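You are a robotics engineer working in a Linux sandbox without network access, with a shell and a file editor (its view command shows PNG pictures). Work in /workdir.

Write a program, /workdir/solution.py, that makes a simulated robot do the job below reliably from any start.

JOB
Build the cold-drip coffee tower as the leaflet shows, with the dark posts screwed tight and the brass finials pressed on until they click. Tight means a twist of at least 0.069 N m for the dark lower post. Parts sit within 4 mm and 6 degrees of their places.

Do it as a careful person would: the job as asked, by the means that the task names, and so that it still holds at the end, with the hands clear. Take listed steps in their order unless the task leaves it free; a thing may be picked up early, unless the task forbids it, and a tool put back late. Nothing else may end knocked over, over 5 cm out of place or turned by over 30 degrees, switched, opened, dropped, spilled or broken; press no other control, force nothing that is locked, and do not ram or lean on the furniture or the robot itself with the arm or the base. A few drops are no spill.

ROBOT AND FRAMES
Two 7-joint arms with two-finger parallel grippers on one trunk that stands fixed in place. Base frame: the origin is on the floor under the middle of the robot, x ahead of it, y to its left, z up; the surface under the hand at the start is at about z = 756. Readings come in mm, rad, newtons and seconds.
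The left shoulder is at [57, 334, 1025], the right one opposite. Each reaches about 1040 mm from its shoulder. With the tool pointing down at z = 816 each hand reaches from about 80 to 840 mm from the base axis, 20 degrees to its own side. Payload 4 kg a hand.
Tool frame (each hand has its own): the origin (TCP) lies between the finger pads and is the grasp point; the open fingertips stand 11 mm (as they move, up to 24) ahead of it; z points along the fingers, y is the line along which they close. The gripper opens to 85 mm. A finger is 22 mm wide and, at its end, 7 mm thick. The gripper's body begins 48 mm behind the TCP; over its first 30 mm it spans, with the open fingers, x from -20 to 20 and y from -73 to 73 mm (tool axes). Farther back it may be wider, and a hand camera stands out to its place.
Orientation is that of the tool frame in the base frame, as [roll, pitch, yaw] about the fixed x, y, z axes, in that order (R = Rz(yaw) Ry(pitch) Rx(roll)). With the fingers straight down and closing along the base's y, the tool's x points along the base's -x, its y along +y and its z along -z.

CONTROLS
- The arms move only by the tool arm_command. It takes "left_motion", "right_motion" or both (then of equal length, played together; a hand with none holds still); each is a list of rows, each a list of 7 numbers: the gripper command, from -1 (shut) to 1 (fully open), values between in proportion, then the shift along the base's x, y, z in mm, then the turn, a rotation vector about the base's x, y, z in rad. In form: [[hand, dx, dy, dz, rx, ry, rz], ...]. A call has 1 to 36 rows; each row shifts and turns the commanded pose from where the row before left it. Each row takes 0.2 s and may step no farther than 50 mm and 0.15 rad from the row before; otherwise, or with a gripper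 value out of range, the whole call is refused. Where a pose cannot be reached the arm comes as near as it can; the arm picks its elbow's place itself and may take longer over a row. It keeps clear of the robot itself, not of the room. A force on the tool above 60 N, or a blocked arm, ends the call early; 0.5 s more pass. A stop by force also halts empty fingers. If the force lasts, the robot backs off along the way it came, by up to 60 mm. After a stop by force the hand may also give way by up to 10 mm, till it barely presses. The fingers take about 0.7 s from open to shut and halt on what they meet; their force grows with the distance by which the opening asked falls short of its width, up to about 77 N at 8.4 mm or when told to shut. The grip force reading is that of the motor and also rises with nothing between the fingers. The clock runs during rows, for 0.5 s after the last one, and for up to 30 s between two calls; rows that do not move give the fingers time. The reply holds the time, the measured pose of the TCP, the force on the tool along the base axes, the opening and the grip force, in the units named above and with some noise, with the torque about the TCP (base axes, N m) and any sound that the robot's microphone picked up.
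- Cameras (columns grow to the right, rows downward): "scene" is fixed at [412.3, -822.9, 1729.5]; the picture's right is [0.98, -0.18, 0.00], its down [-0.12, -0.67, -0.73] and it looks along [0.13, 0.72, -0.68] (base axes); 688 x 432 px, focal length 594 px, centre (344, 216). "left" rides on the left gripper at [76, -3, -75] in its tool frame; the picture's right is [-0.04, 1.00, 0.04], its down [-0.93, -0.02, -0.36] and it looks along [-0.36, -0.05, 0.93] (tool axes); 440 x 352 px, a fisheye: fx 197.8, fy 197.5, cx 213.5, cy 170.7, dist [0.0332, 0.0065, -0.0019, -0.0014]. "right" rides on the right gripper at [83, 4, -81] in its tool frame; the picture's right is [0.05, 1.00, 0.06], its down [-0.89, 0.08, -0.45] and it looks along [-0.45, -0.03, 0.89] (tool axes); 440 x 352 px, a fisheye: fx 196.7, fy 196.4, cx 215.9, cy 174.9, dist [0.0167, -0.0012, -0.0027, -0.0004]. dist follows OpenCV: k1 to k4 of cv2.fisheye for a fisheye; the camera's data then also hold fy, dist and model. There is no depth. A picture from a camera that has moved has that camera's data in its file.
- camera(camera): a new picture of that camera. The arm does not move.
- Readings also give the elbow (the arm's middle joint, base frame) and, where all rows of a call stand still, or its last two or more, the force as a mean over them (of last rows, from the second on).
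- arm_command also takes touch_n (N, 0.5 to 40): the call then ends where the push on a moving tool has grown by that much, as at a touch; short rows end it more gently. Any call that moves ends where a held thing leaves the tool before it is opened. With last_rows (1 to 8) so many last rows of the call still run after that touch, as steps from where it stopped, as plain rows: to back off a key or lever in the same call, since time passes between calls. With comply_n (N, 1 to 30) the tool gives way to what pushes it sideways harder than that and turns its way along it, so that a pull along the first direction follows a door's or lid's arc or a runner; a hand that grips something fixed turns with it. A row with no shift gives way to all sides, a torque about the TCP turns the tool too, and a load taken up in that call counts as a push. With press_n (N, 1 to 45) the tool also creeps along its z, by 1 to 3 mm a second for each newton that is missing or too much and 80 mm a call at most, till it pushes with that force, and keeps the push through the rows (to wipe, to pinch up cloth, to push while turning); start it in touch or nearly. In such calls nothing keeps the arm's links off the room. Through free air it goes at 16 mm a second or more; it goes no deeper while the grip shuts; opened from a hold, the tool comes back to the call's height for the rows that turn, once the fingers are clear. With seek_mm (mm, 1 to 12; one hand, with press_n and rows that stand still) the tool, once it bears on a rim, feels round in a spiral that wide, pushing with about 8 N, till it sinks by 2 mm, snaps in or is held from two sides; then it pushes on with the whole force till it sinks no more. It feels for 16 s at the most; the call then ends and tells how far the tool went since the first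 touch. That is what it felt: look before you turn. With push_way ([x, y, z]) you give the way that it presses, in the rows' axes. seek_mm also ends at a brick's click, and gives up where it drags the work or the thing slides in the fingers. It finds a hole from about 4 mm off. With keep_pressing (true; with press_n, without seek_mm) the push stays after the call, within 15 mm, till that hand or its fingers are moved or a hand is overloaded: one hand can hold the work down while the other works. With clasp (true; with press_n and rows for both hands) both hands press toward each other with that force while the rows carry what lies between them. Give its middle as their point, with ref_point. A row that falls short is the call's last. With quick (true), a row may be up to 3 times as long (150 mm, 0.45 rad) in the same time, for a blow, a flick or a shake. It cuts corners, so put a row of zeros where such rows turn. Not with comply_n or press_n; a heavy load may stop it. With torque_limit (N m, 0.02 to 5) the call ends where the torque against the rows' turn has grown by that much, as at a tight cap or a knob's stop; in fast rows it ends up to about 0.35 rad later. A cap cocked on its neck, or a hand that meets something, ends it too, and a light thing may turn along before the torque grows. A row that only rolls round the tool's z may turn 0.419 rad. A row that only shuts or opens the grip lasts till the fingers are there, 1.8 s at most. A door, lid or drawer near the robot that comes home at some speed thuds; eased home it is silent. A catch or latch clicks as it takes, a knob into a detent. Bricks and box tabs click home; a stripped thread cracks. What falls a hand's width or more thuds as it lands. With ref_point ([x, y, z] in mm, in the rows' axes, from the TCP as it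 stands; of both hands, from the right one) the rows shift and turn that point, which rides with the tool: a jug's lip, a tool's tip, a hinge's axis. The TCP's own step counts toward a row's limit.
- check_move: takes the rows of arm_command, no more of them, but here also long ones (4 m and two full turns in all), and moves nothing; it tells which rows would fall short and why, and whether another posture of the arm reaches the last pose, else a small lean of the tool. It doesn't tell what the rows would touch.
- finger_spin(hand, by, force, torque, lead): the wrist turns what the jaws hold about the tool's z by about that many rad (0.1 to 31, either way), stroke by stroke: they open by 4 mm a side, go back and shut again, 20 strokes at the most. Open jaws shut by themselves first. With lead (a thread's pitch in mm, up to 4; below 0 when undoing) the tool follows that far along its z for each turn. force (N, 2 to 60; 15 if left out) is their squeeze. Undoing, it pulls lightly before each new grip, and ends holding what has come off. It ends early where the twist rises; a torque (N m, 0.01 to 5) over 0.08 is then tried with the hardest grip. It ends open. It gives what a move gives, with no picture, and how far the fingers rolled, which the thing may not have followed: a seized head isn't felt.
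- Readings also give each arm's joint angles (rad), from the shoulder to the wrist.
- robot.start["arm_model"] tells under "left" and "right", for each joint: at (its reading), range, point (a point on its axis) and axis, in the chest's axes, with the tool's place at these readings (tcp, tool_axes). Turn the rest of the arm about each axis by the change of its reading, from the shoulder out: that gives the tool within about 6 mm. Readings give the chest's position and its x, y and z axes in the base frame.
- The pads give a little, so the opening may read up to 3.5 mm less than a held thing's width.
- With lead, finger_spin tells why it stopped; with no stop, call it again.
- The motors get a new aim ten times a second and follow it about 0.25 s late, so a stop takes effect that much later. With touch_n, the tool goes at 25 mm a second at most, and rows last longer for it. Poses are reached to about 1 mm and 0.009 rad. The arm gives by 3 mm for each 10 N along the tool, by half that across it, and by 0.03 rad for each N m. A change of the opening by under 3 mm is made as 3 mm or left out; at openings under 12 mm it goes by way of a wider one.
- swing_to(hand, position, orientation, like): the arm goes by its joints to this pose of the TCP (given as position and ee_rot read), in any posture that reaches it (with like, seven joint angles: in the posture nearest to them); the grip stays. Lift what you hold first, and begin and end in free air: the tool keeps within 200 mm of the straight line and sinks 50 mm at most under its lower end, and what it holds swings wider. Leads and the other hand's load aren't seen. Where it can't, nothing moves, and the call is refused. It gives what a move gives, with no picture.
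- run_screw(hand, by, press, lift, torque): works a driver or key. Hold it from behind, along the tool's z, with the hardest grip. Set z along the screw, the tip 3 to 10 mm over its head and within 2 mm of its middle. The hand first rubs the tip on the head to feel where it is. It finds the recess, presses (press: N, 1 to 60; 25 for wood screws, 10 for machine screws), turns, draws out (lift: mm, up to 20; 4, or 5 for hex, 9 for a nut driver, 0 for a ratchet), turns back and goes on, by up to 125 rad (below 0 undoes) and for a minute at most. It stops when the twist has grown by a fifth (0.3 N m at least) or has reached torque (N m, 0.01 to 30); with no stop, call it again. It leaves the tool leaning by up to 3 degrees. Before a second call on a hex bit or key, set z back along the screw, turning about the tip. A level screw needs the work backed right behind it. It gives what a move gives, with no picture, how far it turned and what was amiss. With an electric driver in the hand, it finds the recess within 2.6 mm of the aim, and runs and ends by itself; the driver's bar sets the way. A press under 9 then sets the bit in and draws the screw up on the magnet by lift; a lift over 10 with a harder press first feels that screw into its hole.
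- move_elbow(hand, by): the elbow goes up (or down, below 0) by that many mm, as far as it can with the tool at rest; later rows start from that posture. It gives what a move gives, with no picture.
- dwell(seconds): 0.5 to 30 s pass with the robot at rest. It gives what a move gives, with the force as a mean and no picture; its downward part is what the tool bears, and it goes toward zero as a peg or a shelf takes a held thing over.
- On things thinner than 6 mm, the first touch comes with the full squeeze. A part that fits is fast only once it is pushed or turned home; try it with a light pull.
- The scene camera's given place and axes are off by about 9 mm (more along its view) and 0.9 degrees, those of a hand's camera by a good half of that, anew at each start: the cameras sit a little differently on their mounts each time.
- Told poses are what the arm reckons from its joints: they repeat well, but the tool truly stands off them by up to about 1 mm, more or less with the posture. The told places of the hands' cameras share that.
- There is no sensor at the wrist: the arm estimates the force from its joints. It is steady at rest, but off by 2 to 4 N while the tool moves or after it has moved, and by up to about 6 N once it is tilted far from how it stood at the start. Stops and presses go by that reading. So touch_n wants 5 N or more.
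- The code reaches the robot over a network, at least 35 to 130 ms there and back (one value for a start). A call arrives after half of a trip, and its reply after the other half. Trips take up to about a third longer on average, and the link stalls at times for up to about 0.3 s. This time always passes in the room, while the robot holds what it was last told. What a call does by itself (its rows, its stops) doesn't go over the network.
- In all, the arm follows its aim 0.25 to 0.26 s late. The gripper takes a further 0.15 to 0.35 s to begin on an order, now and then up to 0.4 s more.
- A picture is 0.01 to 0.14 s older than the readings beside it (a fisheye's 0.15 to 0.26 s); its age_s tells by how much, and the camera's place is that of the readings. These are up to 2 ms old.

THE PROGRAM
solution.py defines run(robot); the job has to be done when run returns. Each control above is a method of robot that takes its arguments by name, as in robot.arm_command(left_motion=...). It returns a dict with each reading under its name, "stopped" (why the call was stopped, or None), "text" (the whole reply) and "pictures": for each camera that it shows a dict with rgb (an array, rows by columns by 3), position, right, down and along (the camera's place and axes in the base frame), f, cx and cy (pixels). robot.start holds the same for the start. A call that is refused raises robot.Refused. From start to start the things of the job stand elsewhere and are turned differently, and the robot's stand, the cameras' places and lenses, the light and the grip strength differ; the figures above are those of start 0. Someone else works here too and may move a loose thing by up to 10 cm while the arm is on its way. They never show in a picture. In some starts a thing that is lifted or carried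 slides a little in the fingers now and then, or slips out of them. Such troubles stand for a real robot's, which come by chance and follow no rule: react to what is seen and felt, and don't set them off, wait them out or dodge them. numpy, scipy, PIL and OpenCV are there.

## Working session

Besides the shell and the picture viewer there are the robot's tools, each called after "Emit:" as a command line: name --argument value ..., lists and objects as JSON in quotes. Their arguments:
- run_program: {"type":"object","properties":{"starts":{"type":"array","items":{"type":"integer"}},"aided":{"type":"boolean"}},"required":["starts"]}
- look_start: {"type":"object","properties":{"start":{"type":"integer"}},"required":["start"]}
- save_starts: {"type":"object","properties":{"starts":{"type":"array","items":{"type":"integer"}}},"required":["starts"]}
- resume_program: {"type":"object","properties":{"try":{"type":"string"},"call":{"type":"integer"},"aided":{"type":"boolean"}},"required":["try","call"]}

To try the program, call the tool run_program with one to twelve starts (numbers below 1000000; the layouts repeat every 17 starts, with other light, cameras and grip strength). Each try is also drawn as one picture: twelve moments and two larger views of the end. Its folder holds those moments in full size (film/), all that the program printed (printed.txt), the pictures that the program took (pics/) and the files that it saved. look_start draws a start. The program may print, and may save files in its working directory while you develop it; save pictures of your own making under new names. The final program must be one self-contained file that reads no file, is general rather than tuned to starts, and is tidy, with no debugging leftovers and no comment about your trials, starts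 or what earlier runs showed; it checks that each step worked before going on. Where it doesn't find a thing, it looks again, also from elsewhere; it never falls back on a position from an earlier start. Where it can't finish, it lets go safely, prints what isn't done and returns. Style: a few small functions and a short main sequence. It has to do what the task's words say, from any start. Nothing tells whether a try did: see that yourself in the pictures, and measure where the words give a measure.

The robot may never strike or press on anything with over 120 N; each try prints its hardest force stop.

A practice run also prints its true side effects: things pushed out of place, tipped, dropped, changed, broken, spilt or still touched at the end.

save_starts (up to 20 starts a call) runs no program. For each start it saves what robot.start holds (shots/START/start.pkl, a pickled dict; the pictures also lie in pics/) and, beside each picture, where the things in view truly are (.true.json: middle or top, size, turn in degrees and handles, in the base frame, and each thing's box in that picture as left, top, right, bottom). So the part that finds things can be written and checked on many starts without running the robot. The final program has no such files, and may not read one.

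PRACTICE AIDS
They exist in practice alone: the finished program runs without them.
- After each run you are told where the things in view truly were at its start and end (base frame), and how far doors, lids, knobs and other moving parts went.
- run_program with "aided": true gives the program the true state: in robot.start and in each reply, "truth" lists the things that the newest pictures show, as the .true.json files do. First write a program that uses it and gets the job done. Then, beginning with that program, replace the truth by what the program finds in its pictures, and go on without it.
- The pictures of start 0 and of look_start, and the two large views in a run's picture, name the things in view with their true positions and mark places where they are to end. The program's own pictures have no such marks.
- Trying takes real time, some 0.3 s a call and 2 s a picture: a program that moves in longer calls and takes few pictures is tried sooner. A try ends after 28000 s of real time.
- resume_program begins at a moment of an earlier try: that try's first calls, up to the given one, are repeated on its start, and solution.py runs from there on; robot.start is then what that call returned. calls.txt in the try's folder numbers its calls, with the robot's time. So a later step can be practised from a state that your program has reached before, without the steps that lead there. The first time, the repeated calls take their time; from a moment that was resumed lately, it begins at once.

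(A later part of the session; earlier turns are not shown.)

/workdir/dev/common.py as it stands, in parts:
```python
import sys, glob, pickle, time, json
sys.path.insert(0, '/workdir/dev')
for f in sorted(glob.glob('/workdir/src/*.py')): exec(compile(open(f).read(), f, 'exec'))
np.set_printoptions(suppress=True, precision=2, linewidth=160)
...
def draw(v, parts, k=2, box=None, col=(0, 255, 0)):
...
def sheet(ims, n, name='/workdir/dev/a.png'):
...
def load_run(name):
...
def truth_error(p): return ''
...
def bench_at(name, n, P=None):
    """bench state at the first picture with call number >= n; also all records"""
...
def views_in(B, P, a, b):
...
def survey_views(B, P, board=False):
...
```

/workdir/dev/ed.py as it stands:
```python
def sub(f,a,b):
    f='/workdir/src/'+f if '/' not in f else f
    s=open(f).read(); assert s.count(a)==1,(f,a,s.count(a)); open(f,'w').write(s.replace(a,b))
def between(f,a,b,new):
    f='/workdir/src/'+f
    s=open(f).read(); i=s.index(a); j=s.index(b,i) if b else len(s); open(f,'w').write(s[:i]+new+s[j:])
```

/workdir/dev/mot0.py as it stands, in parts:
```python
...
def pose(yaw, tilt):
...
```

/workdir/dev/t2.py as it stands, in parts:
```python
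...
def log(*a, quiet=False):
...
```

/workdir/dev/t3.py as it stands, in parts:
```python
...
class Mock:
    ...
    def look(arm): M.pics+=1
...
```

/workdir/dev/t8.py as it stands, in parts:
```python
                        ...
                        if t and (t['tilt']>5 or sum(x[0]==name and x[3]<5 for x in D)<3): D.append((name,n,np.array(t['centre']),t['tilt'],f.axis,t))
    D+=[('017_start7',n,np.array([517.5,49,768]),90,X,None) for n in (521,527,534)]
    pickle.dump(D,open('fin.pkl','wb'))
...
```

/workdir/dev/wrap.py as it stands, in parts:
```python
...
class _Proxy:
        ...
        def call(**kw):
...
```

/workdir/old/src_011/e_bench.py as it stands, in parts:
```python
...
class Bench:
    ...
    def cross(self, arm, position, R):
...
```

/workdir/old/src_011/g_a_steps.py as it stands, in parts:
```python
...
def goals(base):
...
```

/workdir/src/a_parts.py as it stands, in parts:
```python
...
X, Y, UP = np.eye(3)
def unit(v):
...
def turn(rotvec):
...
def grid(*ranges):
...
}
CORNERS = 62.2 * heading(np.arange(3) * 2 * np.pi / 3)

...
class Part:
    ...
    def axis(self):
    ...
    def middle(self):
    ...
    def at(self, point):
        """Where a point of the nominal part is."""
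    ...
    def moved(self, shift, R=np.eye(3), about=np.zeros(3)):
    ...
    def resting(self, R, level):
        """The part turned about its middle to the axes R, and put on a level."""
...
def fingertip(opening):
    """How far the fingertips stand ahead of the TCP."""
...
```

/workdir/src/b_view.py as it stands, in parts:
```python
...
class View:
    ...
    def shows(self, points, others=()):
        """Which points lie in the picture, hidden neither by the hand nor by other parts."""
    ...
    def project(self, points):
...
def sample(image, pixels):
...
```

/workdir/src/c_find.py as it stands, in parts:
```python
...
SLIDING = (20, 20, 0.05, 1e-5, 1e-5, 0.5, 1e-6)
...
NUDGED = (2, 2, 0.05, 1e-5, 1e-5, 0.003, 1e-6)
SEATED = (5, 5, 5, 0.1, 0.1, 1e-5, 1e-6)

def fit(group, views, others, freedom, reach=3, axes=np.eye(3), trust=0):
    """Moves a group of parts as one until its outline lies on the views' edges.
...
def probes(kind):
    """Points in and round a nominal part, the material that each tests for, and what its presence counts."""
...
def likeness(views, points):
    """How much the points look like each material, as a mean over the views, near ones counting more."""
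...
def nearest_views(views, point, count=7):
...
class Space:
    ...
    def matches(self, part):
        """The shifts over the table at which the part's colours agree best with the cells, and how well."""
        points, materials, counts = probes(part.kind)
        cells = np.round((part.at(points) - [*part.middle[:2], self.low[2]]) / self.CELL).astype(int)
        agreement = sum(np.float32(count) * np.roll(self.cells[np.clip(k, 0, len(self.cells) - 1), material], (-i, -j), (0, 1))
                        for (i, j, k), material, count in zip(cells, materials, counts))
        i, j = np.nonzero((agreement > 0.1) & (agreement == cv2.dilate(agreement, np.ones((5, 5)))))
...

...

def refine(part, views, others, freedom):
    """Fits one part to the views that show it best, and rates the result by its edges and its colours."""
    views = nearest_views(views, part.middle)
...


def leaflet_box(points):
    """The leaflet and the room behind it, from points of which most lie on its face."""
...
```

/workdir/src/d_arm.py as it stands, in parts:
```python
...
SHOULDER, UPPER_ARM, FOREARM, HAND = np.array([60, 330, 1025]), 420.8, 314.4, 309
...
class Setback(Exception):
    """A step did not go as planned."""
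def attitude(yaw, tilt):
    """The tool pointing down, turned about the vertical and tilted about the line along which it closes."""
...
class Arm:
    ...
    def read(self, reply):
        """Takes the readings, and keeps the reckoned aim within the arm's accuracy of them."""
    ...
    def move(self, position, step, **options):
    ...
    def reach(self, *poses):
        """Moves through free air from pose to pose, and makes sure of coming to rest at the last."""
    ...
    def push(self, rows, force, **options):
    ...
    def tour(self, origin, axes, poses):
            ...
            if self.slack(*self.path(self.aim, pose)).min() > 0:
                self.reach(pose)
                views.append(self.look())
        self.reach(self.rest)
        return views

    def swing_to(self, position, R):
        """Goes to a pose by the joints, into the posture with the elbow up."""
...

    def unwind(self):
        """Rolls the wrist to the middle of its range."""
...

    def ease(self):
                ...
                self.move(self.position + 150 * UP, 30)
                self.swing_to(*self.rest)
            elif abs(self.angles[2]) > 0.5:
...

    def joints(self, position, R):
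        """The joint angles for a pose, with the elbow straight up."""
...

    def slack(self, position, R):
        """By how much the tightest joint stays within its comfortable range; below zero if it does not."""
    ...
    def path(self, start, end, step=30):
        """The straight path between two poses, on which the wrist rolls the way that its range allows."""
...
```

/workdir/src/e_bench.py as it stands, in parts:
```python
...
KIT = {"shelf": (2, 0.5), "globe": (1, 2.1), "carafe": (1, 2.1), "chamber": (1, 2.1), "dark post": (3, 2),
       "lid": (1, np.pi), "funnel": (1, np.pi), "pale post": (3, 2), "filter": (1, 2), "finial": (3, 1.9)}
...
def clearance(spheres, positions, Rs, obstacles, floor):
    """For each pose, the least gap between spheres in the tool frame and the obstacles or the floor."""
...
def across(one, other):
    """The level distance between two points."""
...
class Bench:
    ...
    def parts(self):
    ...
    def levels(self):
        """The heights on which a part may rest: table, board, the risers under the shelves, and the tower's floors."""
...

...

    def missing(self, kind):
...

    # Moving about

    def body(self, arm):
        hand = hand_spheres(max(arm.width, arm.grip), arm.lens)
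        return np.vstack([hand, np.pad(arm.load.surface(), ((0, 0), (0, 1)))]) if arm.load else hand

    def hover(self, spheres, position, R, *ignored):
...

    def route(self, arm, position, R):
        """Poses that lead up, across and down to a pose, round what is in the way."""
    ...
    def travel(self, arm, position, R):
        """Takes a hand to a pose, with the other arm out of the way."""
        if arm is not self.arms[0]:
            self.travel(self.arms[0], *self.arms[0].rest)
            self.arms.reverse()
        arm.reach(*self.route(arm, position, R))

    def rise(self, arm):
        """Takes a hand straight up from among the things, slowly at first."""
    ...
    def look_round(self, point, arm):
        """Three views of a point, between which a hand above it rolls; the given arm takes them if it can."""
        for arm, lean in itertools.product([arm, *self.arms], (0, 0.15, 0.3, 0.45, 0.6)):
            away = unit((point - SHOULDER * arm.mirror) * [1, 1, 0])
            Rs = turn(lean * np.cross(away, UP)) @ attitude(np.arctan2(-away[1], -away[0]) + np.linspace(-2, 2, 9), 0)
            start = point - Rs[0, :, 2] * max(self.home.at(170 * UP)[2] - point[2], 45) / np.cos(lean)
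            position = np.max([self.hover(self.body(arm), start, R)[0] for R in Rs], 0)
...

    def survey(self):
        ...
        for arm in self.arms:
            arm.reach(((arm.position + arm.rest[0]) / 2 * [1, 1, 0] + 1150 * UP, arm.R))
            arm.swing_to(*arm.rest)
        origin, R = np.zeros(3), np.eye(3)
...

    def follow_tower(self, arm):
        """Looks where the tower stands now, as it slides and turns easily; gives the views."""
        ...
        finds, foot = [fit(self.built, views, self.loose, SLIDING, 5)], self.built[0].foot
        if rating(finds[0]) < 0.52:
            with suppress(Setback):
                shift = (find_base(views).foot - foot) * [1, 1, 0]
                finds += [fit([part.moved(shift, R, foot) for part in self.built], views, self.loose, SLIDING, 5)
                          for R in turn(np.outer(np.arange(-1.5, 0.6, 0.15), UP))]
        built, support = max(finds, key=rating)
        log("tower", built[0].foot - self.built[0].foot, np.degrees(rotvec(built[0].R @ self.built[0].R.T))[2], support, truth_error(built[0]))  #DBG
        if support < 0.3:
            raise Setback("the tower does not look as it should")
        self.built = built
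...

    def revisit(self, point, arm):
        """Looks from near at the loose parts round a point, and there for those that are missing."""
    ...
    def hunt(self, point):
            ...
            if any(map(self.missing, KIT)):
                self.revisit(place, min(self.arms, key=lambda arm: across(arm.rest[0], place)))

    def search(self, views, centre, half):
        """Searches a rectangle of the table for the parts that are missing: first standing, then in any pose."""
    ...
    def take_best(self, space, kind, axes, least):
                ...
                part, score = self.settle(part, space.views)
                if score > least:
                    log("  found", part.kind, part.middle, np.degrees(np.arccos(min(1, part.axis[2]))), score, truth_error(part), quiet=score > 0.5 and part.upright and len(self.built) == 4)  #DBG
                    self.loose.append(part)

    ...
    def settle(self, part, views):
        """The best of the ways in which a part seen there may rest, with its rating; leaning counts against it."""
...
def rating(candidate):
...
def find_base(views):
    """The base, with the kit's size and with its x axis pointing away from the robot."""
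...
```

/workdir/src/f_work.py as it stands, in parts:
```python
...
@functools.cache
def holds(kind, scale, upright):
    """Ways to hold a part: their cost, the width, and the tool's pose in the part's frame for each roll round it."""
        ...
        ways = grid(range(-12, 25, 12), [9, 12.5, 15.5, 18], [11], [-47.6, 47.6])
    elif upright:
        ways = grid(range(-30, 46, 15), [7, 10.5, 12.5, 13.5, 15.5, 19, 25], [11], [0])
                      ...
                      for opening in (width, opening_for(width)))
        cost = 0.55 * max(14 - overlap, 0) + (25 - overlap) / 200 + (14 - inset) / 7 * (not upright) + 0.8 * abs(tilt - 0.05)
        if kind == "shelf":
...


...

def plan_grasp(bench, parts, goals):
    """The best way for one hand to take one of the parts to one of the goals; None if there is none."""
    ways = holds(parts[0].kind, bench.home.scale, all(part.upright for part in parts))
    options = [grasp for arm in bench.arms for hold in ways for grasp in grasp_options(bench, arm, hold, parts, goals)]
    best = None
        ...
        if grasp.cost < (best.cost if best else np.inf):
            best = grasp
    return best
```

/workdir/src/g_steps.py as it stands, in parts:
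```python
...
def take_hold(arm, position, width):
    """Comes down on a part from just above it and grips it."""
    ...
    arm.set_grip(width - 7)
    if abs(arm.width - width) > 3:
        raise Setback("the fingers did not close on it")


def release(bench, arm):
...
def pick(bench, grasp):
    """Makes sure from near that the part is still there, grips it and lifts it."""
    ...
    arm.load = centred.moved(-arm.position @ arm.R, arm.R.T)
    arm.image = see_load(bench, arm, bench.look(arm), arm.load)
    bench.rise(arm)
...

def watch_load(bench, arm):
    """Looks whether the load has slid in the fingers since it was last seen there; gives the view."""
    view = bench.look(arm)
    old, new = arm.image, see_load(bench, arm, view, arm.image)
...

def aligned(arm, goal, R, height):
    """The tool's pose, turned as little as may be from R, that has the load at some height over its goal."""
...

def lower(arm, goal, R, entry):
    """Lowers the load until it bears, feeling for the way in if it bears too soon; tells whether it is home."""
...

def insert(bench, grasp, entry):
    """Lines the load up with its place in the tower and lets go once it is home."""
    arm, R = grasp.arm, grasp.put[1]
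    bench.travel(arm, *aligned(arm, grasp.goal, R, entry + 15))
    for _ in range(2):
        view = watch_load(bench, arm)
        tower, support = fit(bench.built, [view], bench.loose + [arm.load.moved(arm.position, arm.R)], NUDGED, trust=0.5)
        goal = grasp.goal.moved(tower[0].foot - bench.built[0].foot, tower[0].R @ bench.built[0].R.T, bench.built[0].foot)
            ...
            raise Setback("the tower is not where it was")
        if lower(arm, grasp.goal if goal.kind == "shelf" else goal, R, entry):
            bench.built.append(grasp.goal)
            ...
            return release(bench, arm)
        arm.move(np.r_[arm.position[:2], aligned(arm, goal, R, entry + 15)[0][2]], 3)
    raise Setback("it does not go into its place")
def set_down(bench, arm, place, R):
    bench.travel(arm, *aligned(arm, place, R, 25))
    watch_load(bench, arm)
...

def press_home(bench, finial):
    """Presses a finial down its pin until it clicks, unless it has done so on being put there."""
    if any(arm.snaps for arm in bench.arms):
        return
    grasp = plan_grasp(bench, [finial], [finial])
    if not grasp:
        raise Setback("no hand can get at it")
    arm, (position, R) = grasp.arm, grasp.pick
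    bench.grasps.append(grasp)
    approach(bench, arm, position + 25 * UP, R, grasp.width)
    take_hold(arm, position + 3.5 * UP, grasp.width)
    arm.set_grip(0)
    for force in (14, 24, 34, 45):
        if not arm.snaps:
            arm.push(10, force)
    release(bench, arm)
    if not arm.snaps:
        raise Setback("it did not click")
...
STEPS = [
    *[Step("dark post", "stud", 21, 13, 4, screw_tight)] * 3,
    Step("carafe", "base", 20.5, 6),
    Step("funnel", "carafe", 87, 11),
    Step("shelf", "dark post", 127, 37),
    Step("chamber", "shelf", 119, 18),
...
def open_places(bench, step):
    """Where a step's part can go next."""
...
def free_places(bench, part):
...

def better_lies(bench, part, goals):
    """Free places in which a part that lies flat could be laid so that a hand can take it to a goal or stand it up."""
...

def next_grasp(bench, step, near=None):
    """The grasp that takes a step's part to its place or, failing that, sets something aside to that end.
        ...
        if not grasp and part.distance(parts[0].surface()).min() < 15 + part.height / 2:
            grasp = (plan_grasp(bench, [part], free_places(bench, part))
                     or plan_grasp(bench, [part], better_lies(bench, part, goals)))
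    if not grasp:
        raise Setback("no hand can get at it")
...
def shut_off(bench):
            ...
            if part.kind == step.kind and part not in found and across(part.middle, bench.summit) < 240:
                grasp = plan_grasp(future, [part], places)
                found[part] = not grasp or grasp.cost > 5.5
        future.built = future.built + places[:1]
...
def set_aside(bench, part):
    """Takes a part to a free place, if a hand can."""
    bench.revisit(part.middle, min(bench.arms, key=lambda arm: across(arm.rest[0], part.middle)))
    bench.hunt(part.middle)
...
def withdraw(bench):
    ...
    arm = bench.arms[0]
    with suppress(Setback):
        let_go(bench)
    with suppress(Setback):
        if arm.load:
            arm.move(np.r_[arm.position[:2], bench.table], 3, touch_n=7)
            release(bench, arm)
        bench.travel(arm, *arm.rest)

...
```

```bash
cd /workdir/dev && cat >> ed.py <<'E'
import glob as _g, os as _o
def _where(a):
    f=[f for f in _g.glob('/workdir/src/*.py') if a in open(f).read()]; assert len(f)==1,(a,f); return _o.path.basename(f[0])
def S(a,b): sub(_where(a),a,b)
def B(a,b,new): between(_where(a),a,b,new)
E
python - <<'E'
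import sys; sys.path.insert(0,'/workdir/dev'); from ed import *
S('    if abs(arm.width - width) > 3:','    if not -3 < arm.width - width < 7:')
B('    arm.image = see_load','def aligned','''    (image,), _ = fit([centred], [bench.look(arm)], bench.parts, HELD)
    arm.image = image.moved(-arm.position @ arm.R, arm.R.T)
    log("load", image.middle - centred.middle, [0, 0, 0], _, truth_error(centred))  #DBG
    bench.rise(arm)


def slide(bench, arm, view):
    """How far the load has slid down between the fingers since they gripped it."""
    drops = np.arange(-2, 20)
    supports = [fit([arm.image.moved(arm.position - drop * UP, arm.R)], [view], bench.parts, HELD, 1)[1] for drop in drops]
    drop = drops[np.argmax(supports - (0.02 + drops / 600) * (drops > 2))]
    log("load" if drop < 3 else "SLID", [0, 0, int(drop)], [0, 0, 0], max(supports), truth_error(arm.load.moved(arm.position, arm.R)))  #DBG
    return drop * (drop > 2)


''')
B('def lower(','def insert','''def lower(arm, goal, R, entry, slid):
    """Lowers the load until it bears, feeling for the way in if it bears too soon; tells whether it is home."""
    home, R = aligned(arm, goal, R, 0)
    arm.reach((home + (entry + slid + 5) * UP, R))
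    arm.move(home - 8 * UP, 1.5, touch_n=7)
    log("gap", arm.position - home)  #DBG
    seated = home[2] + max(3.5, slid + 2.5)
    for rows, force, options in [(15, 10, {})] + [(3, force, {"seek_mm": 4}) for force in (10, 10, 22)]:
        if arm.holds and arm.position[2] > seated:
            arm.push(rows, force, **options)
            log("sought", arm.position - home)  #DBG
    if not arm.holds:
        raise Setback("it slipped out of the fingers")
    return arm.position[2] <= max(seated, home[2] + min(0.55 * entry, 8))


''')
S('''    bench.travel(arm, *aligned(arm, grasp.goal, R, entry + 15))
    for _ in range(2):
        view = watch_load(bench, arm)
''','''    bench.travel(arm, *aligned(arm, grasp.goal, R, entry + 20))
    for _ in range(2):
        view = bench.look(arm)
''')
S('else goal, R, entry):','else goal, R, entry, slide(bench, arm, view)):')
S('aligned(arm, goal, R, entry + 15)[0][2]','aligned(arm, goal, R, entry + 20)[0][2]')
S('''    watch_load(bench, arm)
    lower(arm, place, R, 12)
''','''    lower(arm, place, R, 12, slide(bench, arm, bench.look(arm)))
''')
S('aligned(arm, place, R, 25))','aligned(arm, place, R, 32))')
S('SEATED =','HELD = (1, 1, 1, 0.01, 0.01, 0.01, 1e-6)\nSEATED =')
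B('def press_home','    for force in (14, 24','''def press_home(bench, finial):
    """Presses on a finial's ball with the fingertips until it clicks, unless it has done so on being put there."""
    if any(arm.snaps for arm in bench.arms):
        return
    for lean, arm, roll in itertools.product(np.arange(0, 0.5, 0.06), bench.arms, (-np.pi / 2, np.pi / 2)):
        R = arm.leaning(finial.foot, lean, roll)
        position = finial.at(15 * UP) - (fingertip(7) + 7) * R[:, 2]
        if arm.slack(position + 20 * UP, R) > 0:
            break
    arm.grip = arm.opening = 7
    bench.travel(arm, position + 8 * UP, R)
    arm.move(position - 6 * UP, 1.5, touch_n=7)
''')
S('''            arm.push(10, force)
    release(bench, arm)
''','''            arm.push(10, force)
    bench.rise(arm)
''')
S('''            away = unit((point - SHOULDER * arm.mirror) * [1, 1, 0])
            Rs = turn(lean * np.cross(away, UP)) @ attitude(np.arctan2(-away[1], -away[0]) + np.linspace(-2, 2, 9), 0)
''','''            Rs = arm.leaning(point, lean, np.linspace(-2, 2, 9))
''')
S('''    def joints(self, position, R):''','''    def leaning(self, point, lean, roll):
        """The tool's rotation over a point, with the wrist leaning toward the shoulder."""
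        away = unit((point - SHOULDER * self.mirror) * [1, 1, 0])
        return turn(lean * np.cross(away, UP)) @ attitude(np.arctan2(-away[1], -away[0]) + roll, 0)

    def joints(self, position, R):''')
# posture at rest
S('''            self.travel(self.arms[0], *self.arms[0].rest)
            self.arms.reverse()''','''            self.travel(self.arms[0], *self.arms[0].rest)
            self.arms[0].untwist()
            self.arms.reverse()''')
B('    def swing_to(self','    def unwind','''    def untwist(self):
        """Goes to rest by the joints, into the posture with the elbow up."""
        position, R = self.rest
        with suppress(Setback):
            self.call("swing_to", hand=self.side, position=position.tolist(), like=self.joints(position, R).tolist(),
                      orientation=Rotation.from_matrix(R).as_euler("xyz").tolist())

''')
S('                self.swing_to(*self.rest)','                self.untwist()')
S('''            arm.reach(((arm.position + arm.rest[0]) / 2 * [1, 1, 0] + 1150 * UP, arm.R))
            arm.swing_to(*arm.rest)''','''            arm.move((arm.position + arm.rest[0]) / 2 * [1, 1, 0] + 1150 * UP, 30)
            arm.untwist()''')
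S('''                self.reach(pose)
                views.append(self.look())
        self.reach(self.rest)
''','''                with suppress(Setback):
                    self.reach(pose)
                    views.append(self.look())
        with suppress(Setback):
            self.reach(self.rest)
        self.untwist()
''')
# rivals
S('''    points, materials, counts = probes(part.kind)
    colour = likeness(views, part.at(points))[np.arange(len(points)), materials] @ counts
    return part, support * np.clip(colour / 0.3, 0, 1)
''','''    own = colouring(part, views)
    if part.kind in LOOKALIKES and colouring(replace(part, kind=LOOKALIKES[part.kind]), views) > own:
        return part, 0
    return part, support * np.clip(own / 0.3, 0, 1)
''')
S('def refine(','''def colouring(part, views):
    """How well the views' colours in and round a part agree with its materials."""
    points, materials, counts = probes(part.kind)
    return likeness(views, part.at(points))[np.arange(len(points)), materials] @ counts


def refine(''')
S('CORNERS = 62.2','LOOKALIKES = {"dark post": "pale post", "pale post": "dark post"}\nCORNERS = 62.2')
E
cat t2.py; cat t3.py; cat t7.py
```

```text
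from common import *
class Rb: pass
def log(*a, quiet=False):
    if not quiet: print(*[round(float(x), 2) if isinstance(x, (float, np.floating)) else x for x in a])
import common; common.log=log; common.truth_error=lambda p: ''
def bench10(s, search=True):
    V,T,tr,P=load10(s); r=Rb(); r.start=pickle.load(open(f'/workdir/shots/{s}/start.pkl','rb'))
    B=Bench(r); B.home=find_base(V); origin,R=B.home.foot,B.home.R; points=np.vstack(list(P.values()))
    u, v, z = ((points - origin) @ R).T
    B.table = origin[2] + np.median(z[(np.hypot(u, v) < 500) & (abs(z + 12) < 7)])
    B.fixed = [Box(origin, R, *BOARD * B.home.scale), leaflet_box(points[(np.hypot(u, v) < 600) & (u > 150) & (abs(z - 185) < 165)])]
    B.built=[B.home,*studs(B.home)]
    if search: B.search(V,origin+40*X,(340,500))
    return B,V,T,tr
if __name__=='__main__':
  for s in map(int,sys.argv[1:]):
    t0=time.time(); B,V,T,tr=bench10(s); out=[]
    for p in B.loose:
        e=min([t['centre']-p.middle for t in tr if KIND[t['name']]==p.kind]+[np.full(3,999)],key=np.linalg.norm)
        if np.linalg.norm(e)>2.5 or not p.upright: out.append(f'{p.kind} '+(f'{np.hypot(*e[:2]):.1f},{e[2]:.1f}' if np.linalg.norm(e)<15 else '-')+f' t{np.degrees(np.arccos(min(1,p.axis[2]))):.0f}')
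    print(s,len(B.loose),round(B.table-B.home.foot[2],1),' | '.join(out),round(time.time()-t0))
    pickle.dump(dict(base=B.home.__dict__,table=B.table,fixed=[f.__dict__ for f in B.fixed],loose=[p.__dict__ for p in B.loose]),open(f'/workdir/runs/010_start{s}/bench.pkl','wb'))
def cached(s, views=True):
    V,T,tr,P=load10(s) if views else ([],0,0,0); r=Rb(); r.start=pickle.load(open(f'/workdir/shots/{s}/start.pkl','rb')); D=pickle.load(open(f'/workdir/runs/010_start{s}/bench.pkl','rb'))
    B=Bench(r); B.home=Part(**D['base']); B.table=D['table']; B.loose=[Part(**p) for p in D['loose']]; B.built=[B.home,*studs(B.home)]
    B.risers=[p.foot for p in B.loose if p.kind=='shelf']
    for f in D['fixed']: b=Box.__new__(Box); b.__dict__=f; B.fixed.append(b)
    for v in V: v.classify(B.home.at(grid(np.arange(-110, 190, 15), np.arange(-350, 400, 15), [0])))
    return B,V,T,tr
# dry run of the whole job with an ideal robot and ideal fits
from t2 import *
import common
class Mock:
    class Refused(Exception): pass
    def __init__(s, B):
        s.B=B; s.pose={a.side:[a.rest[0].astype(float),a.rest[1]] for a in B.arms}; s.w={'left':85,'right':85}; s.n=s.rows=s.pics=0
    def reply(s, stopped=None, text=''):
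        s.n+=1; r=dict(stopped=stopped,text=text)
        for a in s.B.arms:
            p,R=s.pose[a.side]; r.update({a.side+'_position':p,a.side+'_ee_rot':Rotation.from_matrix(R).as_euler('xyz'),a.side+'_width':s.w[a.side],a.side+'_joint angles':a.joints(p,R)})
        return r
    def arm_command(s, **kw):
        side='left' if 'left_motion' in kw else 'right'; rows=np.array(kw[side+'_motion']); a=[a for a in s.B.arms if a.side==side][0]; s.rows+=len(rows)
        for r in rows[:6 if 'torque_limit' in kw else 99]:
            assert np.linalg.norm(r[1:4])<=50 and np.linalg.norm(r[4:])<=0.15, r
            s.pose[side]=[s.pose[side][0]+r[1:4],turn(r[4:])@s.pose[side][1]]
            if a.slack(*s.pose[side])<-0.12: print('   SLACK',a.slack(*s.pose[side]))
        g=(rows[-1,0]+1)*42.5
        if len(rows)==1 and g<s.w[side]-1: s.held=g+7 if g>1 else s.held
        elif g>getattr(s,'held',0): s.held=0
        s.w[side]=max(g,s.held)
        return s.reply('torque' if 'torque_limit' in kw else None, text='heard: snap' if kw.get('press_n',0)>40 else '')
    def finger_spin(s,**kw): return s.reply('torque')
def flog(*a,quiet=False):
    if a[0]=='==': print(f'{a[1][:4]}:{a[2][0]}{a[5]:.0f}/{a[3]:.1f}',end=' ')
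    if a[0]=='SETBACK': print(a)
common.log=flog; common.fit=lambda g,*a,**k:(list(g),.6); common.refine=lambda p,*a:(p,.6)
for s in map(int,sys.argv[1:]):
    B,*_=cached(s,False); t0=time.time(); M=Mock(B)
    for a in B.arms: a.robot=M; a.aim=None; a.read(M.reply())
    def look(arm): M.pics+=1
    B.look=look; B.settle=lambda p,v:(p,.6); B.survey=B.hunt=B.search=lambda *a:None; common.Bench=lambda r:B
    print(s,end=' '); run(M); print('|',M.n,'calls',M.rows,'rows',M.pics,'pics',round(time.time()-t0),'s'); common.Bench=Bench
from common import *
def both(part, V, B):
    out = []
    for kind in ('dark post', 'pale post'):
        views = nearest_views(V, part.middle)
        (q,), sup = fit([replace(part, kind=kind)], views, B.besides(part), SLIDING, 3.5)
        pts, m, c = probes(kind); out += [sup, likeness(views, q.at(pts))[np.arange(len(pts)), m] @ c]
    return np.array(out)
for name in sys.argv[1:]:
    B, P = bench_at(name, 0)
    for board in (0, 1):
        V = survey_views(B, P, board); R = {}
        for p in B.loose:
            if 'post' in p.kind: R.setdefault(p.kind, []).append(both(p, V, B))
        d, p = np.array(R['dark post']), np.array(R['pale post'])
        print(name[9:], board, 'dark: own', d[:, :2].min(0), 'rival', d[:, 2:].max(0), 'pale: own', p[:, 2:].min(0), 'rival', p[:, :2].max(0))
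```

```bash
cd /workdir/dev && python - <<'E'
import sys; sys.path.insert(0,'/workdir/dev'); from ed import *
B('''        if rating(finds[0]) < 0.52:''','''        built, support = max(finds''','''        if rating(finds[0]) < 0.52:
            moves = list(grid([-9, 0, 9], [-9, 0, 9], [-0.12, 0, 0.12]))
            with suppress(Setback):
                shift = find_base(views).foot - foot
                moves += [(*shift[:2], angle) for angle in np.arange(-1.5, 0.6, 0.15)]
            for x, y, angle in moves:
                guess = [part.moved(x * X + y * Y, turn(angle * UP), foot) for part in self.built]
                finds.append(fit(guess, views, self.loose, SLIDING, 5))
''')
S('''                self.revisit(place, min(self.arms, key=lambda arm: across(arm.rest[0], place)))
''','''                with suppress(Setback):
                    self.revisit(place, self.nearer_arm(place))
''')
S('''    # Moving about

''','''    # Moving about

    def nearer_arm(self, point):
        return min(self.arms, key=lambda arm: across(SHOULDER * arm.mirror, point))

''')
S('''    bench.revisit(part.middle, min(bench.arms, key=lambda arm: across(arm.rest[0], part.middle)))''','''    bench.revisit(part.middle, bench.nearer_arm(part.middle))''')
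S('''                grasp = plan_grasp(future, [part], places)
                found[part] = not grasp or grasp.cost > 5.5''','''                nearer = part.moved(10 * unit((bench.summit - part.middle) * [1, 1, 0]))
                future.loose[future.loose.index(part)] = nearer
                grasp = plan_grasp(future, [nearer], places)
                future.loose[future.loose.index(nearer)] = part
                found[part] = not grasp or grasp.cost > 6''')
S('''            grasp = (plan_grasp(bench, [part], free_places(bench, part))
                     or plan_grasp(bench, [part], better_lies(bench, part, goals)))
''','''            grasp = moving_grasp(bench, part, goals)
''')
S('''def next_grasp(''','''def moving_grasp(bench, part, goals):
    """A grasp that takes a part to a free place: standing if that can be, or else lying better."""
    grasp = (plan_grasp(bench, [part], free_places(bench, part))
             or plan_grasp(bench, [part], better_lies(bench, part, goals)))
    if not grasp and part.kind == "finial":  # it is stubby enough to be gripped any way round, as if it stood
        bench.loose[bench.loose.index(part)] = standing = part.resting(np.eye(3), part.lowest)
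        grasp = plan_grasp(bench, [standing], free_places(bench, part))
    return grasp


def next_grasp(''')
E
grep -E "tower|SETBACK" ../runs/017_start1/log.txt | sed -n '14,18p'
cat > t9.py <<'E'
from common import *
def show(tag,g): print(tag, g and (g.part.kind,g.arm.side,round(g.cost,2),g.part.axis,g.pick[1][:,2],g.goal.foot,g.goal.axis))
B,P=bench_at('017_start7',536); V=views_in(B,P,530,534); B.search(V,np.array([530,0,760.]),(170,170))
t=time.time(); show(7,next_grasp(B,STEPS[12])); print(time.time()-t)
B,P=bench_at('017_start8',423); V=views_in(B,P,423,427); f=[p for p in B.loose if not p.upright][0]; B.loose[B.loose.index(f)]=B.settle(f,V)[0]
t=time.time(); show(8,next_grasp(B,STEPS[12])); print(time.time()-t)
B,P=bench_at('017_start12',0); print(12,[p.kind for p in shut_off(B)])
B,P=bench_at('017_start11',0); V=survey_views(B,P); B.loose=[]; B.search(V,B.home.foot+40*X,(340,500)); print(11,[(k,B.missing(k)) for k in KIT if B.missing(k)],[p.foot for p in B.loose if 'dark' in p.kind])
B,P=bench_at('017_start1',291); V=views_in(B,P,289,297); print(len(V)); B.look_round=lambda *a:V; t=time.time(); B.follow_tower(None); print(time.time()-t)
E
python t9.py
```

```text
[304] tower [-1.1 -0.1  0. ] -1.32 0.16 T[-5.   5.7 -0.4]
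[304] SETBACK the tower does not look as it should
[313] tower [-1.2 -0.   0. ] -0.97 0.16 T[-4.9  5.6 -0.4]
[313] SETBACK the tower does not look as it should
[322] tower [-1.3 -0.1  0. ] -1.16 0.17 T[-4.9  5.7 -0.4]
  found finial [519.99  50.7  767.89] 90.0 0.46 Traceback (most recent call last):
  File "/workdir/dev/t9.py", line 4, in <module>
    t=time.time(); show(7,next_grasp(B,STEPS[12])); print(time.time()-t)
                          ~~~~~~~~~~^^^^^^^^^^^^^
  File "/workdir/src/g_steps.py", line 240, in next_grasp
    raise Setback("no hand can get at it")
common.Setback: no hand can get at it
```

```bash
cd /workdir/dev && python - <<'E'
import sys; sys.path.insert(0,'/workdir/dev'); from ed import *
S('''def plan_grasp(bench, parts, goals):
    """The best way for one hand to take one of the parts to one of the goals; None if there is none."""
    ways = holds(parts[0].kind, bench.home.scale, all(part.upright for part in parts))
''','''def plan_grasp(bench, parts, goals, from_top=True):
    """The best way for one hand to take one of the parts to one of the goals; None if there is none."""
    from_top = from_top and all(part.upright for part in parts)
    ways = holds(parts[0].kind, bench.home.scale, from_top)
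''')
S('''            best = grasp
    return best
''','''            best = grasp
    return plan_grasp(bench, parts, goals, False) if from_top and not best else best
''')
S('def holds(kind, scale, upright):','def holds(kind, scale, from_top):')
S('    elif upright:','    elif from_top:')
S('(not upright) + 0.8','(not from_top) + 0.8')
B('''    if not grasp and part.kind == "finial":''','''    return grasp


def next_grasp''','''    if not grasp and part.kind == "finial":  # it is stubby enough to be gripped any way round, as if it stood
        standing = part.resting(np.eye(3), part.lowest).moved(1.5 * bench.outward(part))
        grasp = plan_grasp(bench.supposing(part, standing), [standing], free_places(bench, part))
        if grasp:
            bench.loose[bench.loose.index(part)] = standing
''')
B('''                nearer = part.moved(10''','''                found[part] =''','''                nearer = part.moved(-10 * bench.outward(part))
                grasp = plan_grasp(future.supposing(part, nearer), [nearer], places)
''')
S('''    # Moving about

''','''    def outward(self, part):
        return unit((part.middle - self.summit) * [1, 1, 0])

    def supposing(self, part, instead):
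        """The bench as it would be with a loose part in another pose."""
        other = copy.copy(self)
        other.loose = [instead if loose is part else loose for loose in self.loose]
        return other

    # Moving about

''')
E
sed -i 's/bench_at(.017_start1.,291); V=views_in(B,P,289,297)/bench_at("017_start1",300); V=views_in(B,P,300,304)/' t9.py; python t9.py
```

```text
  found finial [519.99  50.7  767.89] 90.0 0.46 
7 ('finial', 'left', np.float64(9.29), array([-0.,  0.,  1.]), array([ 0.43,  0.75, -0.5 ]), array([ 506.4 , -143.21,  758.49]), array([0., 0., 1.]))
28.461223602294922
8 ('finial', 'right', np.float64(4.63), array([ 0., -0.,  1.]), array([ 0.66,  0.24, -0.71]), array([604.11,  71.59, 772.42]), array([0., 0., 1.]))
40.994370222091675
12 []
11 [('dark post', 1)] [array([ 395.93, -358.32,  771.24]), array([ 396.89, -299.71,  771.24])]
3
tower [-6.28  5.51  0.  ] -3.88 0.5 
13.174566268920898
```

```bash
cd /workdir/dev && python sm.py 017 12 | cut -c1-700; cat > t9.py <<'E'
from common import *
def show(tag,g): print(tag, g and (g.part.kind,g.arm.side,round(g.cost,2),g.part.axis,g.pick[1][:,2],g.goal.foot,g.goal.axis))
P=load_run('017_start12'); B,P=bench_at('017_start12',P[-1]['n'],P); c=[p for p in B.loose if p.kind=='chamber']; print(c[0].foot,c[0].axis,B.summit,len(B.built)); show(12,plan_grasp(B,c,open_places(B,STEPS[6])))
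B,P=bench_at('017_start12',0,P); c=[p for p in B.loose if p.kind=='chamber']; print(c[0].foot,c[0].axis,B.summit)
B,P=bench_at('017_start11',0); V=survey_views(B,P)
print([(p.kind[0],p.foot[:2].round()) for p in B.loose if 'post' in p.kind]); print({(t['name'][0],*t['centre'][:2]) for p in P[:22] for t in p['truth'] if 'post' in t['name']})
E
python t9.py
```

```text
## 12 q3 1.09 q7 2.94 setbacks 8 
  <shelf left 0.31 t0>|[270] !! no hand can get at it|[285] !! no hand can get at it|[299] !! no hand can get at it|[314] !! no hand can get at it|[328] !! no hand can get at it|[342] !! no hand can get at it
{'seen': [0.43, 0.43, 0.48], 'load': [0.33, 0.35, 0.46], 'seat': [0.63, 0.63, 0.68], 'tower': [0.53, 0.56, 0.62], 'placed': [0.47, 0.48, 0.58]}
[771.35  68.52 775.01] [0. 0. 1.] [624.96  97.75 947.71] 10
12 ('chamber', 'right', np.float64(1.45), array([0., 0., 1.]), array([ 0.18,  0.85, -0.5 ]), array([625.09,  97.67, 900.75]), array([ 0., -0.,  1.]))
[771.57  68.71 774.99] [-0. -0.  1.] [624.89  97.51 809.5 ]
[('d', array([ 396., -358.])), ('d', array([ 397., -300.])), ('d', array([ 468., -418.])), ('p', array([ 353., -394.])), ('p', array([ 471., -316.])), ('p', array([ 461., -348.]))]
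{('p', 461.0, -348.0), ('d', 396.0, -300.0), ('d', 395.0, -358.0), ('p', 468.0, -418.0), ('p', 471.0, -316.0)}
```

```bash
cd /workdir/dev && cat > t9.py <<'E'
from common import *
B,P=bench_at('017_start11',0); V=survey_views(B,P)
p=[p for p in B.loose if p.kind=='pale post'][0]; print(p.foot,p.axis,B.levels); B.loose.remove(p)
for lv in B.levels[:2]:
  for k in ('dark post','pale post'):
    vs=nearest_views(V,p.middle); (q,),s=fit([replace(p,kind=k).resting(np.eye(3),lv)],vs,B.parts,SLIDING,3.5); print(k,q.foot,round(s,2),colouring(q,vs),np.array([colouring(q,[v]) for v in vs]))
sheet([draw(v,[],3,(p.middle,130)) for v in vs[:5]],5)
E
python t9.py
```

```text
[ 352.83 -394.38  771.24] [-0. -0.  1.] [np.float64(759.9050799490187), np.float64(771.2462493475006), np.float64(782.568232621105), np.float64(791.7861305075794)]
dark post [ 352.71 -394.46  759.91] 0.57 0.44070804719295764 [0.37 0.26 0.2  0.21 0.26 0.19 0.04]
pale post [ 352.74 -394.5   759.91] 0.61 0.48584555291077663 [ 0.49  0.21  0.29  0.08  0.43  0.19 -0.02]
dark post [ 353.05 -394.27  771.23] 0.74 0.37458422788315343 [0.37 0.09 0.18 0.17 0.2  0.16 0.05]
pale post [ 352.83 -394.38  771.24] 0.73 0.46258035387624713 [ 0.5   0.14  0.31  0.11  0.38  0.08 -0.02]
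```

View /workdir/dev/a.png

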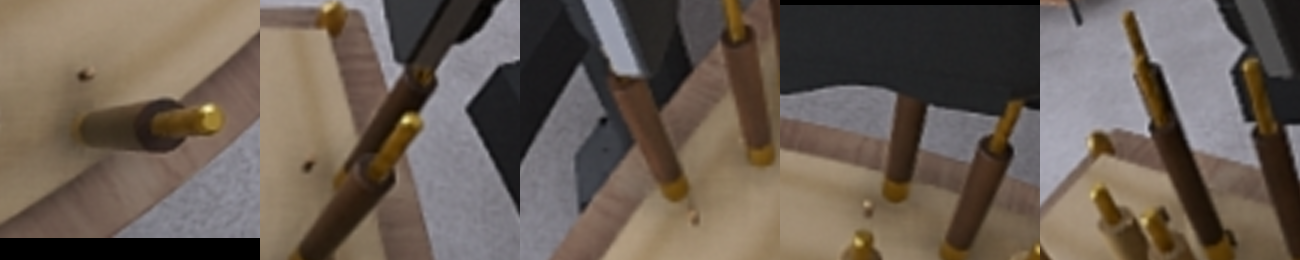

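```bash
cd /workdir/dev && cat > t9.py <<'E'
from common import *
def cues(p,V,others):
    out=[]
    for v in nearest_views(V,p.middle):
        e=(v.eye-p.foot)@p.R; side=unit(e*[1,1,0])
        pts=p.at([r*side+h*UP for r,h in ((7,7),(7,13),(7,45),(7,65),(7,85),(1,119),(1,137))])
        ok=v.shows(pts,others); g=sample(v.gilt,v.project(pts))[:,0]; g[~ok]=np.nan
        out.append([g[:2].mean(),g[2:5].mean(),g[5],g[6],np.linalg.norm(unit(e-60*UP)[:2])])
    return np.array(out)
R=[]
import warnings; warnings.simplefilter('ignore')
for d in sorted(glob.glob('../runs/01[57]_start*')):
    name=d.split('/')[-1]; B,P=bench_at(name,0); V=survey_views(B,P); r={'d':[],'p':[]}
    for p in B.loose:
        if 'post' in p.kind:
            k=p.kind[0]
            if name.endswith('t11') and (abs(p.foot[1]+394)<3 or abs(p.foot[1]+418)<3): k='d' if k=='p' else 'p'
            c=cues(p,V,[]); r[k].append(np.nanmedian(np.c_[c[:,0]-c[:,1],c[:,1],c[:,3]-c[:,2]],0))
    d,p=np.array(r['d']),np.array(r['p'])
    print(name[9:],'ferrule',d[:,0].min().round(2),p[:,0].max().round(2),'body',d[:,1].max().round(2),p[:,1].min().round(2),'pin',d[:,2].min().round(2),p[:,2].max().round(2))
E
python t9.py
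```

```text
0 ferrule 0.34 0.01 body 0.06 0.25 pin 0.01 -0.34
12 ferrule 0.29 -0.03 body 0.16 0.35 pin 0.02 -0.19
3 ferrule 0.58 -0.03 body 0.11 0.3 pin 0.02 -0.44
9 ferrule 0.53 -0.02 body 0.11 0.25 pin 0.02 -0.23
1 ferrule 0.29 -0.0 body 0.12 0.29 pin 0.01 -0.38
10 ferrule 0.69 -0.0 body 0.11 0.34 pin 0.01 -0.23
11 ferrule 0.25 -0.01 body 0.42 0.58 pin -0.01 -0.5
12 ferrule 0.27 -0.04 body 0.13 0.34 pin 0.02 -0.22
16 ferrule 0.18 -0.01 body 0.14 0.48 pin 0.01 -0.33
2 ferrule 0.5 -0.09 body 0.25 0.56 pin -0.01 -0.38
3 ferrule 0.63 -0.04 body 0.1 0.26 pin 0.01 -0.46
4 ferrule 0.34 -0.04 body 0.06 0.35 pin 0.0 -0.37
5 ferrule 0.55 0.03 body 0.27 0.36 pin 0.01 -0.61
6 ferrule 0.47 0.01 body 0.14 0.38 pin -0.01 -0.59
7 ferrule 0.45 -0.02 body 0.19 0.39 pin -0.01 -0.27
8 ferrule 0.55 -0.05 body 0.09 0.47 pin -0.03 -0.11
```

```bash
cd /workdir/dev && python - <<'E'
import sys; sys.path.insert(0,'/workdir/dev'); from ed import *
B('    own = colouring(part, views)','def leaflet_box','''    points, materials, counts = probes(part.kind)
    colour = likeness(views, part.at(points))[np.arange(len(points)), materials] @ counts
    return part, support * np.clip(colour / 0.3, 0, 1)


def kind_of_post(post, views, others):
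    """Tells the posts apart by the dark one's brass ferrule and longer pin, which show in any light."""
    heights, radii = np.array([(7, 13, 137), (45, 75, 119)]), np.array([7, 7, 1])
    contrasts = [[0], [0], [0]]
    for view in nearest_views(views, post.middle):
        facing = unit((view.eye - post.foot) @ post.R * [1, 1, 0])
        for found, pair, radius in zip(contrasts, heights.T, radii):
            points = post.at(np.outer(pair, UP) + radius * facing)
            if view.shows(points, others).all():
                found.append(np.subtract(*sample(view.gilt, view.project(points))[:, 0]))
    return "dark post" if np.dot([np.median(found) for found in contrasts], [1, 1, 2]) > 0 else "pale post"


''')
B('def colouring(','def refine(','')
S('LOOKALIKES = {"dark post": "pale post", "pale post": "dark post"}\n','')
S('''                if score > least:
''','''                in_doubt = "post" in kind and self.missing("dark post") and self.missing("pale post")
                if score > least and (not in_doubt or kind_of_post(part, space.views, self.parts) == kind):
''')
B('def moving_grasp','def next_grasp','''def moving_grasp(bench, part, goals):
    """A grasp that takes a part to a free place: standing if that can be, or else lying better."""
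    places = free_places(bench, part)
    grasp = plan_grasp(bench, [part], places)
    if grasp or part.kind != "finial":
        return grasp or plan_grasp(bench, [part], better_lies(bench, part, places[:1], goals + places))
    # A finial is stubby enough to be gripped any way round, as if it stood.
    standing = part.resting(np.eye(3), part.lowest).moved(1.5 * bench.outward(part))
    grasp = plan_grasp(bench.supposing(part, standing), [standing], places)
    if grasp:
        bench.loose[bench.loose.index(part)] = standing
    return grasp


''')
B('def better_lies','def moving_grasp','''def better_lies(bench, part, places, goals):
    """Ways to lay a part that lies flat in one of the places, from which a hand can take it to one of the goals."""
    lies = [part.moved(place.foot - part.middle).resting(turn(angle * UP) @ part.R, place.foot[2])
            for place in places for angle in range(6) if abs(part.axis[2]) < 0.2]
    return [lie for lie in lies if plan_grasp(bench, [lie], [goal for goal in goals if goal.kind == part.kind])]


''')
E
cat > t9.py <<'E'
from common import *
import common; common.log=lambda *a,**k:0
for d in sorted(glob.glob('../runs/01[57]_start*'))[int(sys.argv[1])::2]:
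    name=d.split('/')[-1]; B,P=bench_at(name,0); V=survey_views(B,P); old=B.loose; B.loose=[]; t=time.time(); B.search(V,B.home.foot+40*X,(340,500))
    ch=[(p.kind,p.middle.round(),p.axis.round(1)) for p in B.loose if min([np.linalg.norm(o.foot-p.foot) for o in old if o.kind==p.kind]+[99])>3]
    print(name[9:],[(k,B.missing(k)) for k in KIT if B.missing(k)],len(old),ch,round(time.time()-t))
E
python t9.py 0 > o1.txt & python t9.py 1; wait; cat o1.txt
```

```text
12 [] 17 [] 48
9 [] 17 [] 48
10 [] 17 [] 47
12 [] 17 [] 32
2 [] 17 [] 36
4 [] 17 [] 35
6 [] 17 [] 31
8 [] 17 [('finial', array([ 794., -427.,  771.]), array([ 1. , -0.3, -0. ]))] 70
0 [] 17 [] 56
3 [] 17 [] 43
1 [] 17 [] 44
11 [] 17 [('dark post', array([ 353., -394.,  843.]), array([-0.,  0.,  1.])), ('pale post', array([ 468., -418.,  835.]), array([-0.,  0.,  1.]))] 53
16 [] 17 [('finial', array([ 344., -328.,  765.]), array([ 1. , -0.1,  0. ]))] 54
3 [] 17 [] 45
5 [] 17 [] 57
7 [] 17 [] 33
```

```bash
cd /workdir/dev && python - <<'E'
import sys; sys.path.insert(0,'/workdir/dev'); from ed import *
S('def take_hold(arm, position, width):','def take_hold(arm, position, width, tolerance=3):')
S('arm.width - width < 7:','arm.width - width < tolerance:')
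S('    take_hold(arm, position, grasp.width)\n','    take_hold(arm, position, grasp.width, 3 if bench.on_tower(grasp.goal) else 8)\n')
S('''    def outward(self, part):''','''    def on_tower(self, part):
        return across(part.middle, self.summit) < self.home.radius

    def outward(self, part):''')
S('''    base = bench.built[0]
    strays = [part for part in bench.loose if across(part.middle, base.foot) < base.radius]
    parts = strays[:1] or''','''    parts = list(filter(bench.on_tower, bench.loose))[:1] or''')
S('    if across(grasp.goal.foot, bench.summit) > bench.built[0].radius:','    if not bench.on_tower(grasp.goal):')
E
cat > t9.py <<'E'
from common import *
rng=np.random.default_rng(0)
for name in sys.argv[1:]:
    P=load_run(name); B,P=bench_at(name,P[-1]['n'],P); res=[]
    for arm in list(B.arms):
        poses=[arm.rest]
        def tr(a,p,R):
            if a is arm: poses.append((p,R))
        B.travel=tr; B.look=lambda a:None
        for pl in [B.summit,*B.home.at(grid([-60,150],[-300,-140,150,330],[0]))]:
            with suppress(Setback): B.look_round(pl,arm)
        for k in range(60):
            a,b=(poses[i] for i in rng.choice(len(poses),2,replace=False)); arm.aim=a
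            try: B.route(arm,*b)
            except Setback: res.append((arm.side,a[0].round(),b[0].round()))
    print(name,B.summit,len(res),res[:3])
E
python t9.py 017_start7 017_start2 017_start3 > o1.txt & python t9.py 017_start5 017_start10 017_start4; wait; cat o1.txt
```

```text
017_start5 [ 488.48   77.   1124.43] 15 [('left', array([442., 418., 944.]), array([ 587., -210.,  954.])), ('left', array([ 215,  640, 1180]), array([612., -67., 949.])), ('left', array([ 407., -238.,  944.]), array([650., 219., 944.]))]
017_start10 [ 544.53  -76.33 1123.1 ] 18 [('left', array([ 614., -293.,  980.]), array([676.,  80., 970.])), ('left', array([676.,  80., 970.]), array([ 614., -293.,  980.])), ('left', array([ 614., -293.,  980.]), array([676.,  80., 970.]))]
017_start4 [ 617.58  117.   1120.39] 6 [('left', array([ 577.,  -34., 1061.]), array([727., 292., 961.])), ('left', array([727., 292., 961.]), array([ 579., -179.,  946.])), ('left', array([ 715.,   29., 1101.]), array([727., 292., 961.]))]
017_start7 [ 558.29  136.4  1034.04] 11 [('left', array([446., 449., 932.]), array([685., -87., 952.])), ('left', array([ 340,  540, 1180]), array([703.,  35., 937.])), ('left', array([ 529., -147.,  937.]), array([680., 307., 932.]))]
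017_start2 [ 624.78  -31.7  1101.25] 12 [('left', array([ 639., -265.,  957.]), array([744., 103., 982.])), ('left', array([744., 103., 982.]), array([ 639., -265.,  957.])), ('left', array([ 639., -265.,  957.]), array([744., 103., 982.]))]
017_start3 [ 493.     94.89 1108.18] 19 [('left', array([645., 247., 933.]), array([ 438., -210.,  933.])), ('left', array([626., -32., 938.]), array([ 433.,  244., 1038.])), ('left', array([ 611., -171.,  948.]), array([431., 426., 933.]))]
```

```bash
cd /workdir/dev && python - <<'E'
import sys; sys.path.insert(0,'/workdir/dev'); from ed import *
B('''        positions, Rs = arm.path(start, end)
        detours''','''        raise Setback("there is no free way''','''        straight, least = [start, *zip(*arm.path(start, end))], min(arm.slack(*start), arm.slack(*end), 0) - 0.1
        detours = sorted(grid(range(-320, 1, 80), [0], range(0, 251, 50)), key=np.linalg.norm)
        for detour, shares in itertools.product(detours, ([0.5], [0.2], [0.8], [0.25, 0.75], [0, 1], [0, 0.6], [0.4, 1])):
            vias = [straight[round(share * (len(straight) - 1))] for share in shares if detour.any()]
            poses = [start, *[(place + detour, turned) for place, turned in vias], end]
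            path = [np.concatenate(legs) for legs in zip(*map(arm.path, poses, poses[1:]))]
            if arm.slack(*path).min() > least and clearance(spheres, *path, self.fixed + self.parts, 0).min() > 14:
                return [*poses, (position, R)]
''')
E
time (python t9.py 017_start7 017_start2 017_start3 > o1.txt & python t9.py 017_start5 017_start10 017_start4; wait; cat o1.txt)
```

```text
017_start5 [ 488.48   77.   1124.43] 0 []
017_start10 [ 544.53  -76.33 1123.1 ] 0 []
017_start4 [ 617.58  117.   1120.39] 0 []
017_start7 [ 558.29  136.4  1034.04] 1 [('left', array([680., 307., 932.]), array([703.,  35., 937.]))]
017_start2 [ 624.78  -31.7  1101.25] 0 []
017_start3 [ 493.     94.89 1108.18] 0 []
real	0m39.009s
user	1m16.703s
sys	0m0.337s
```

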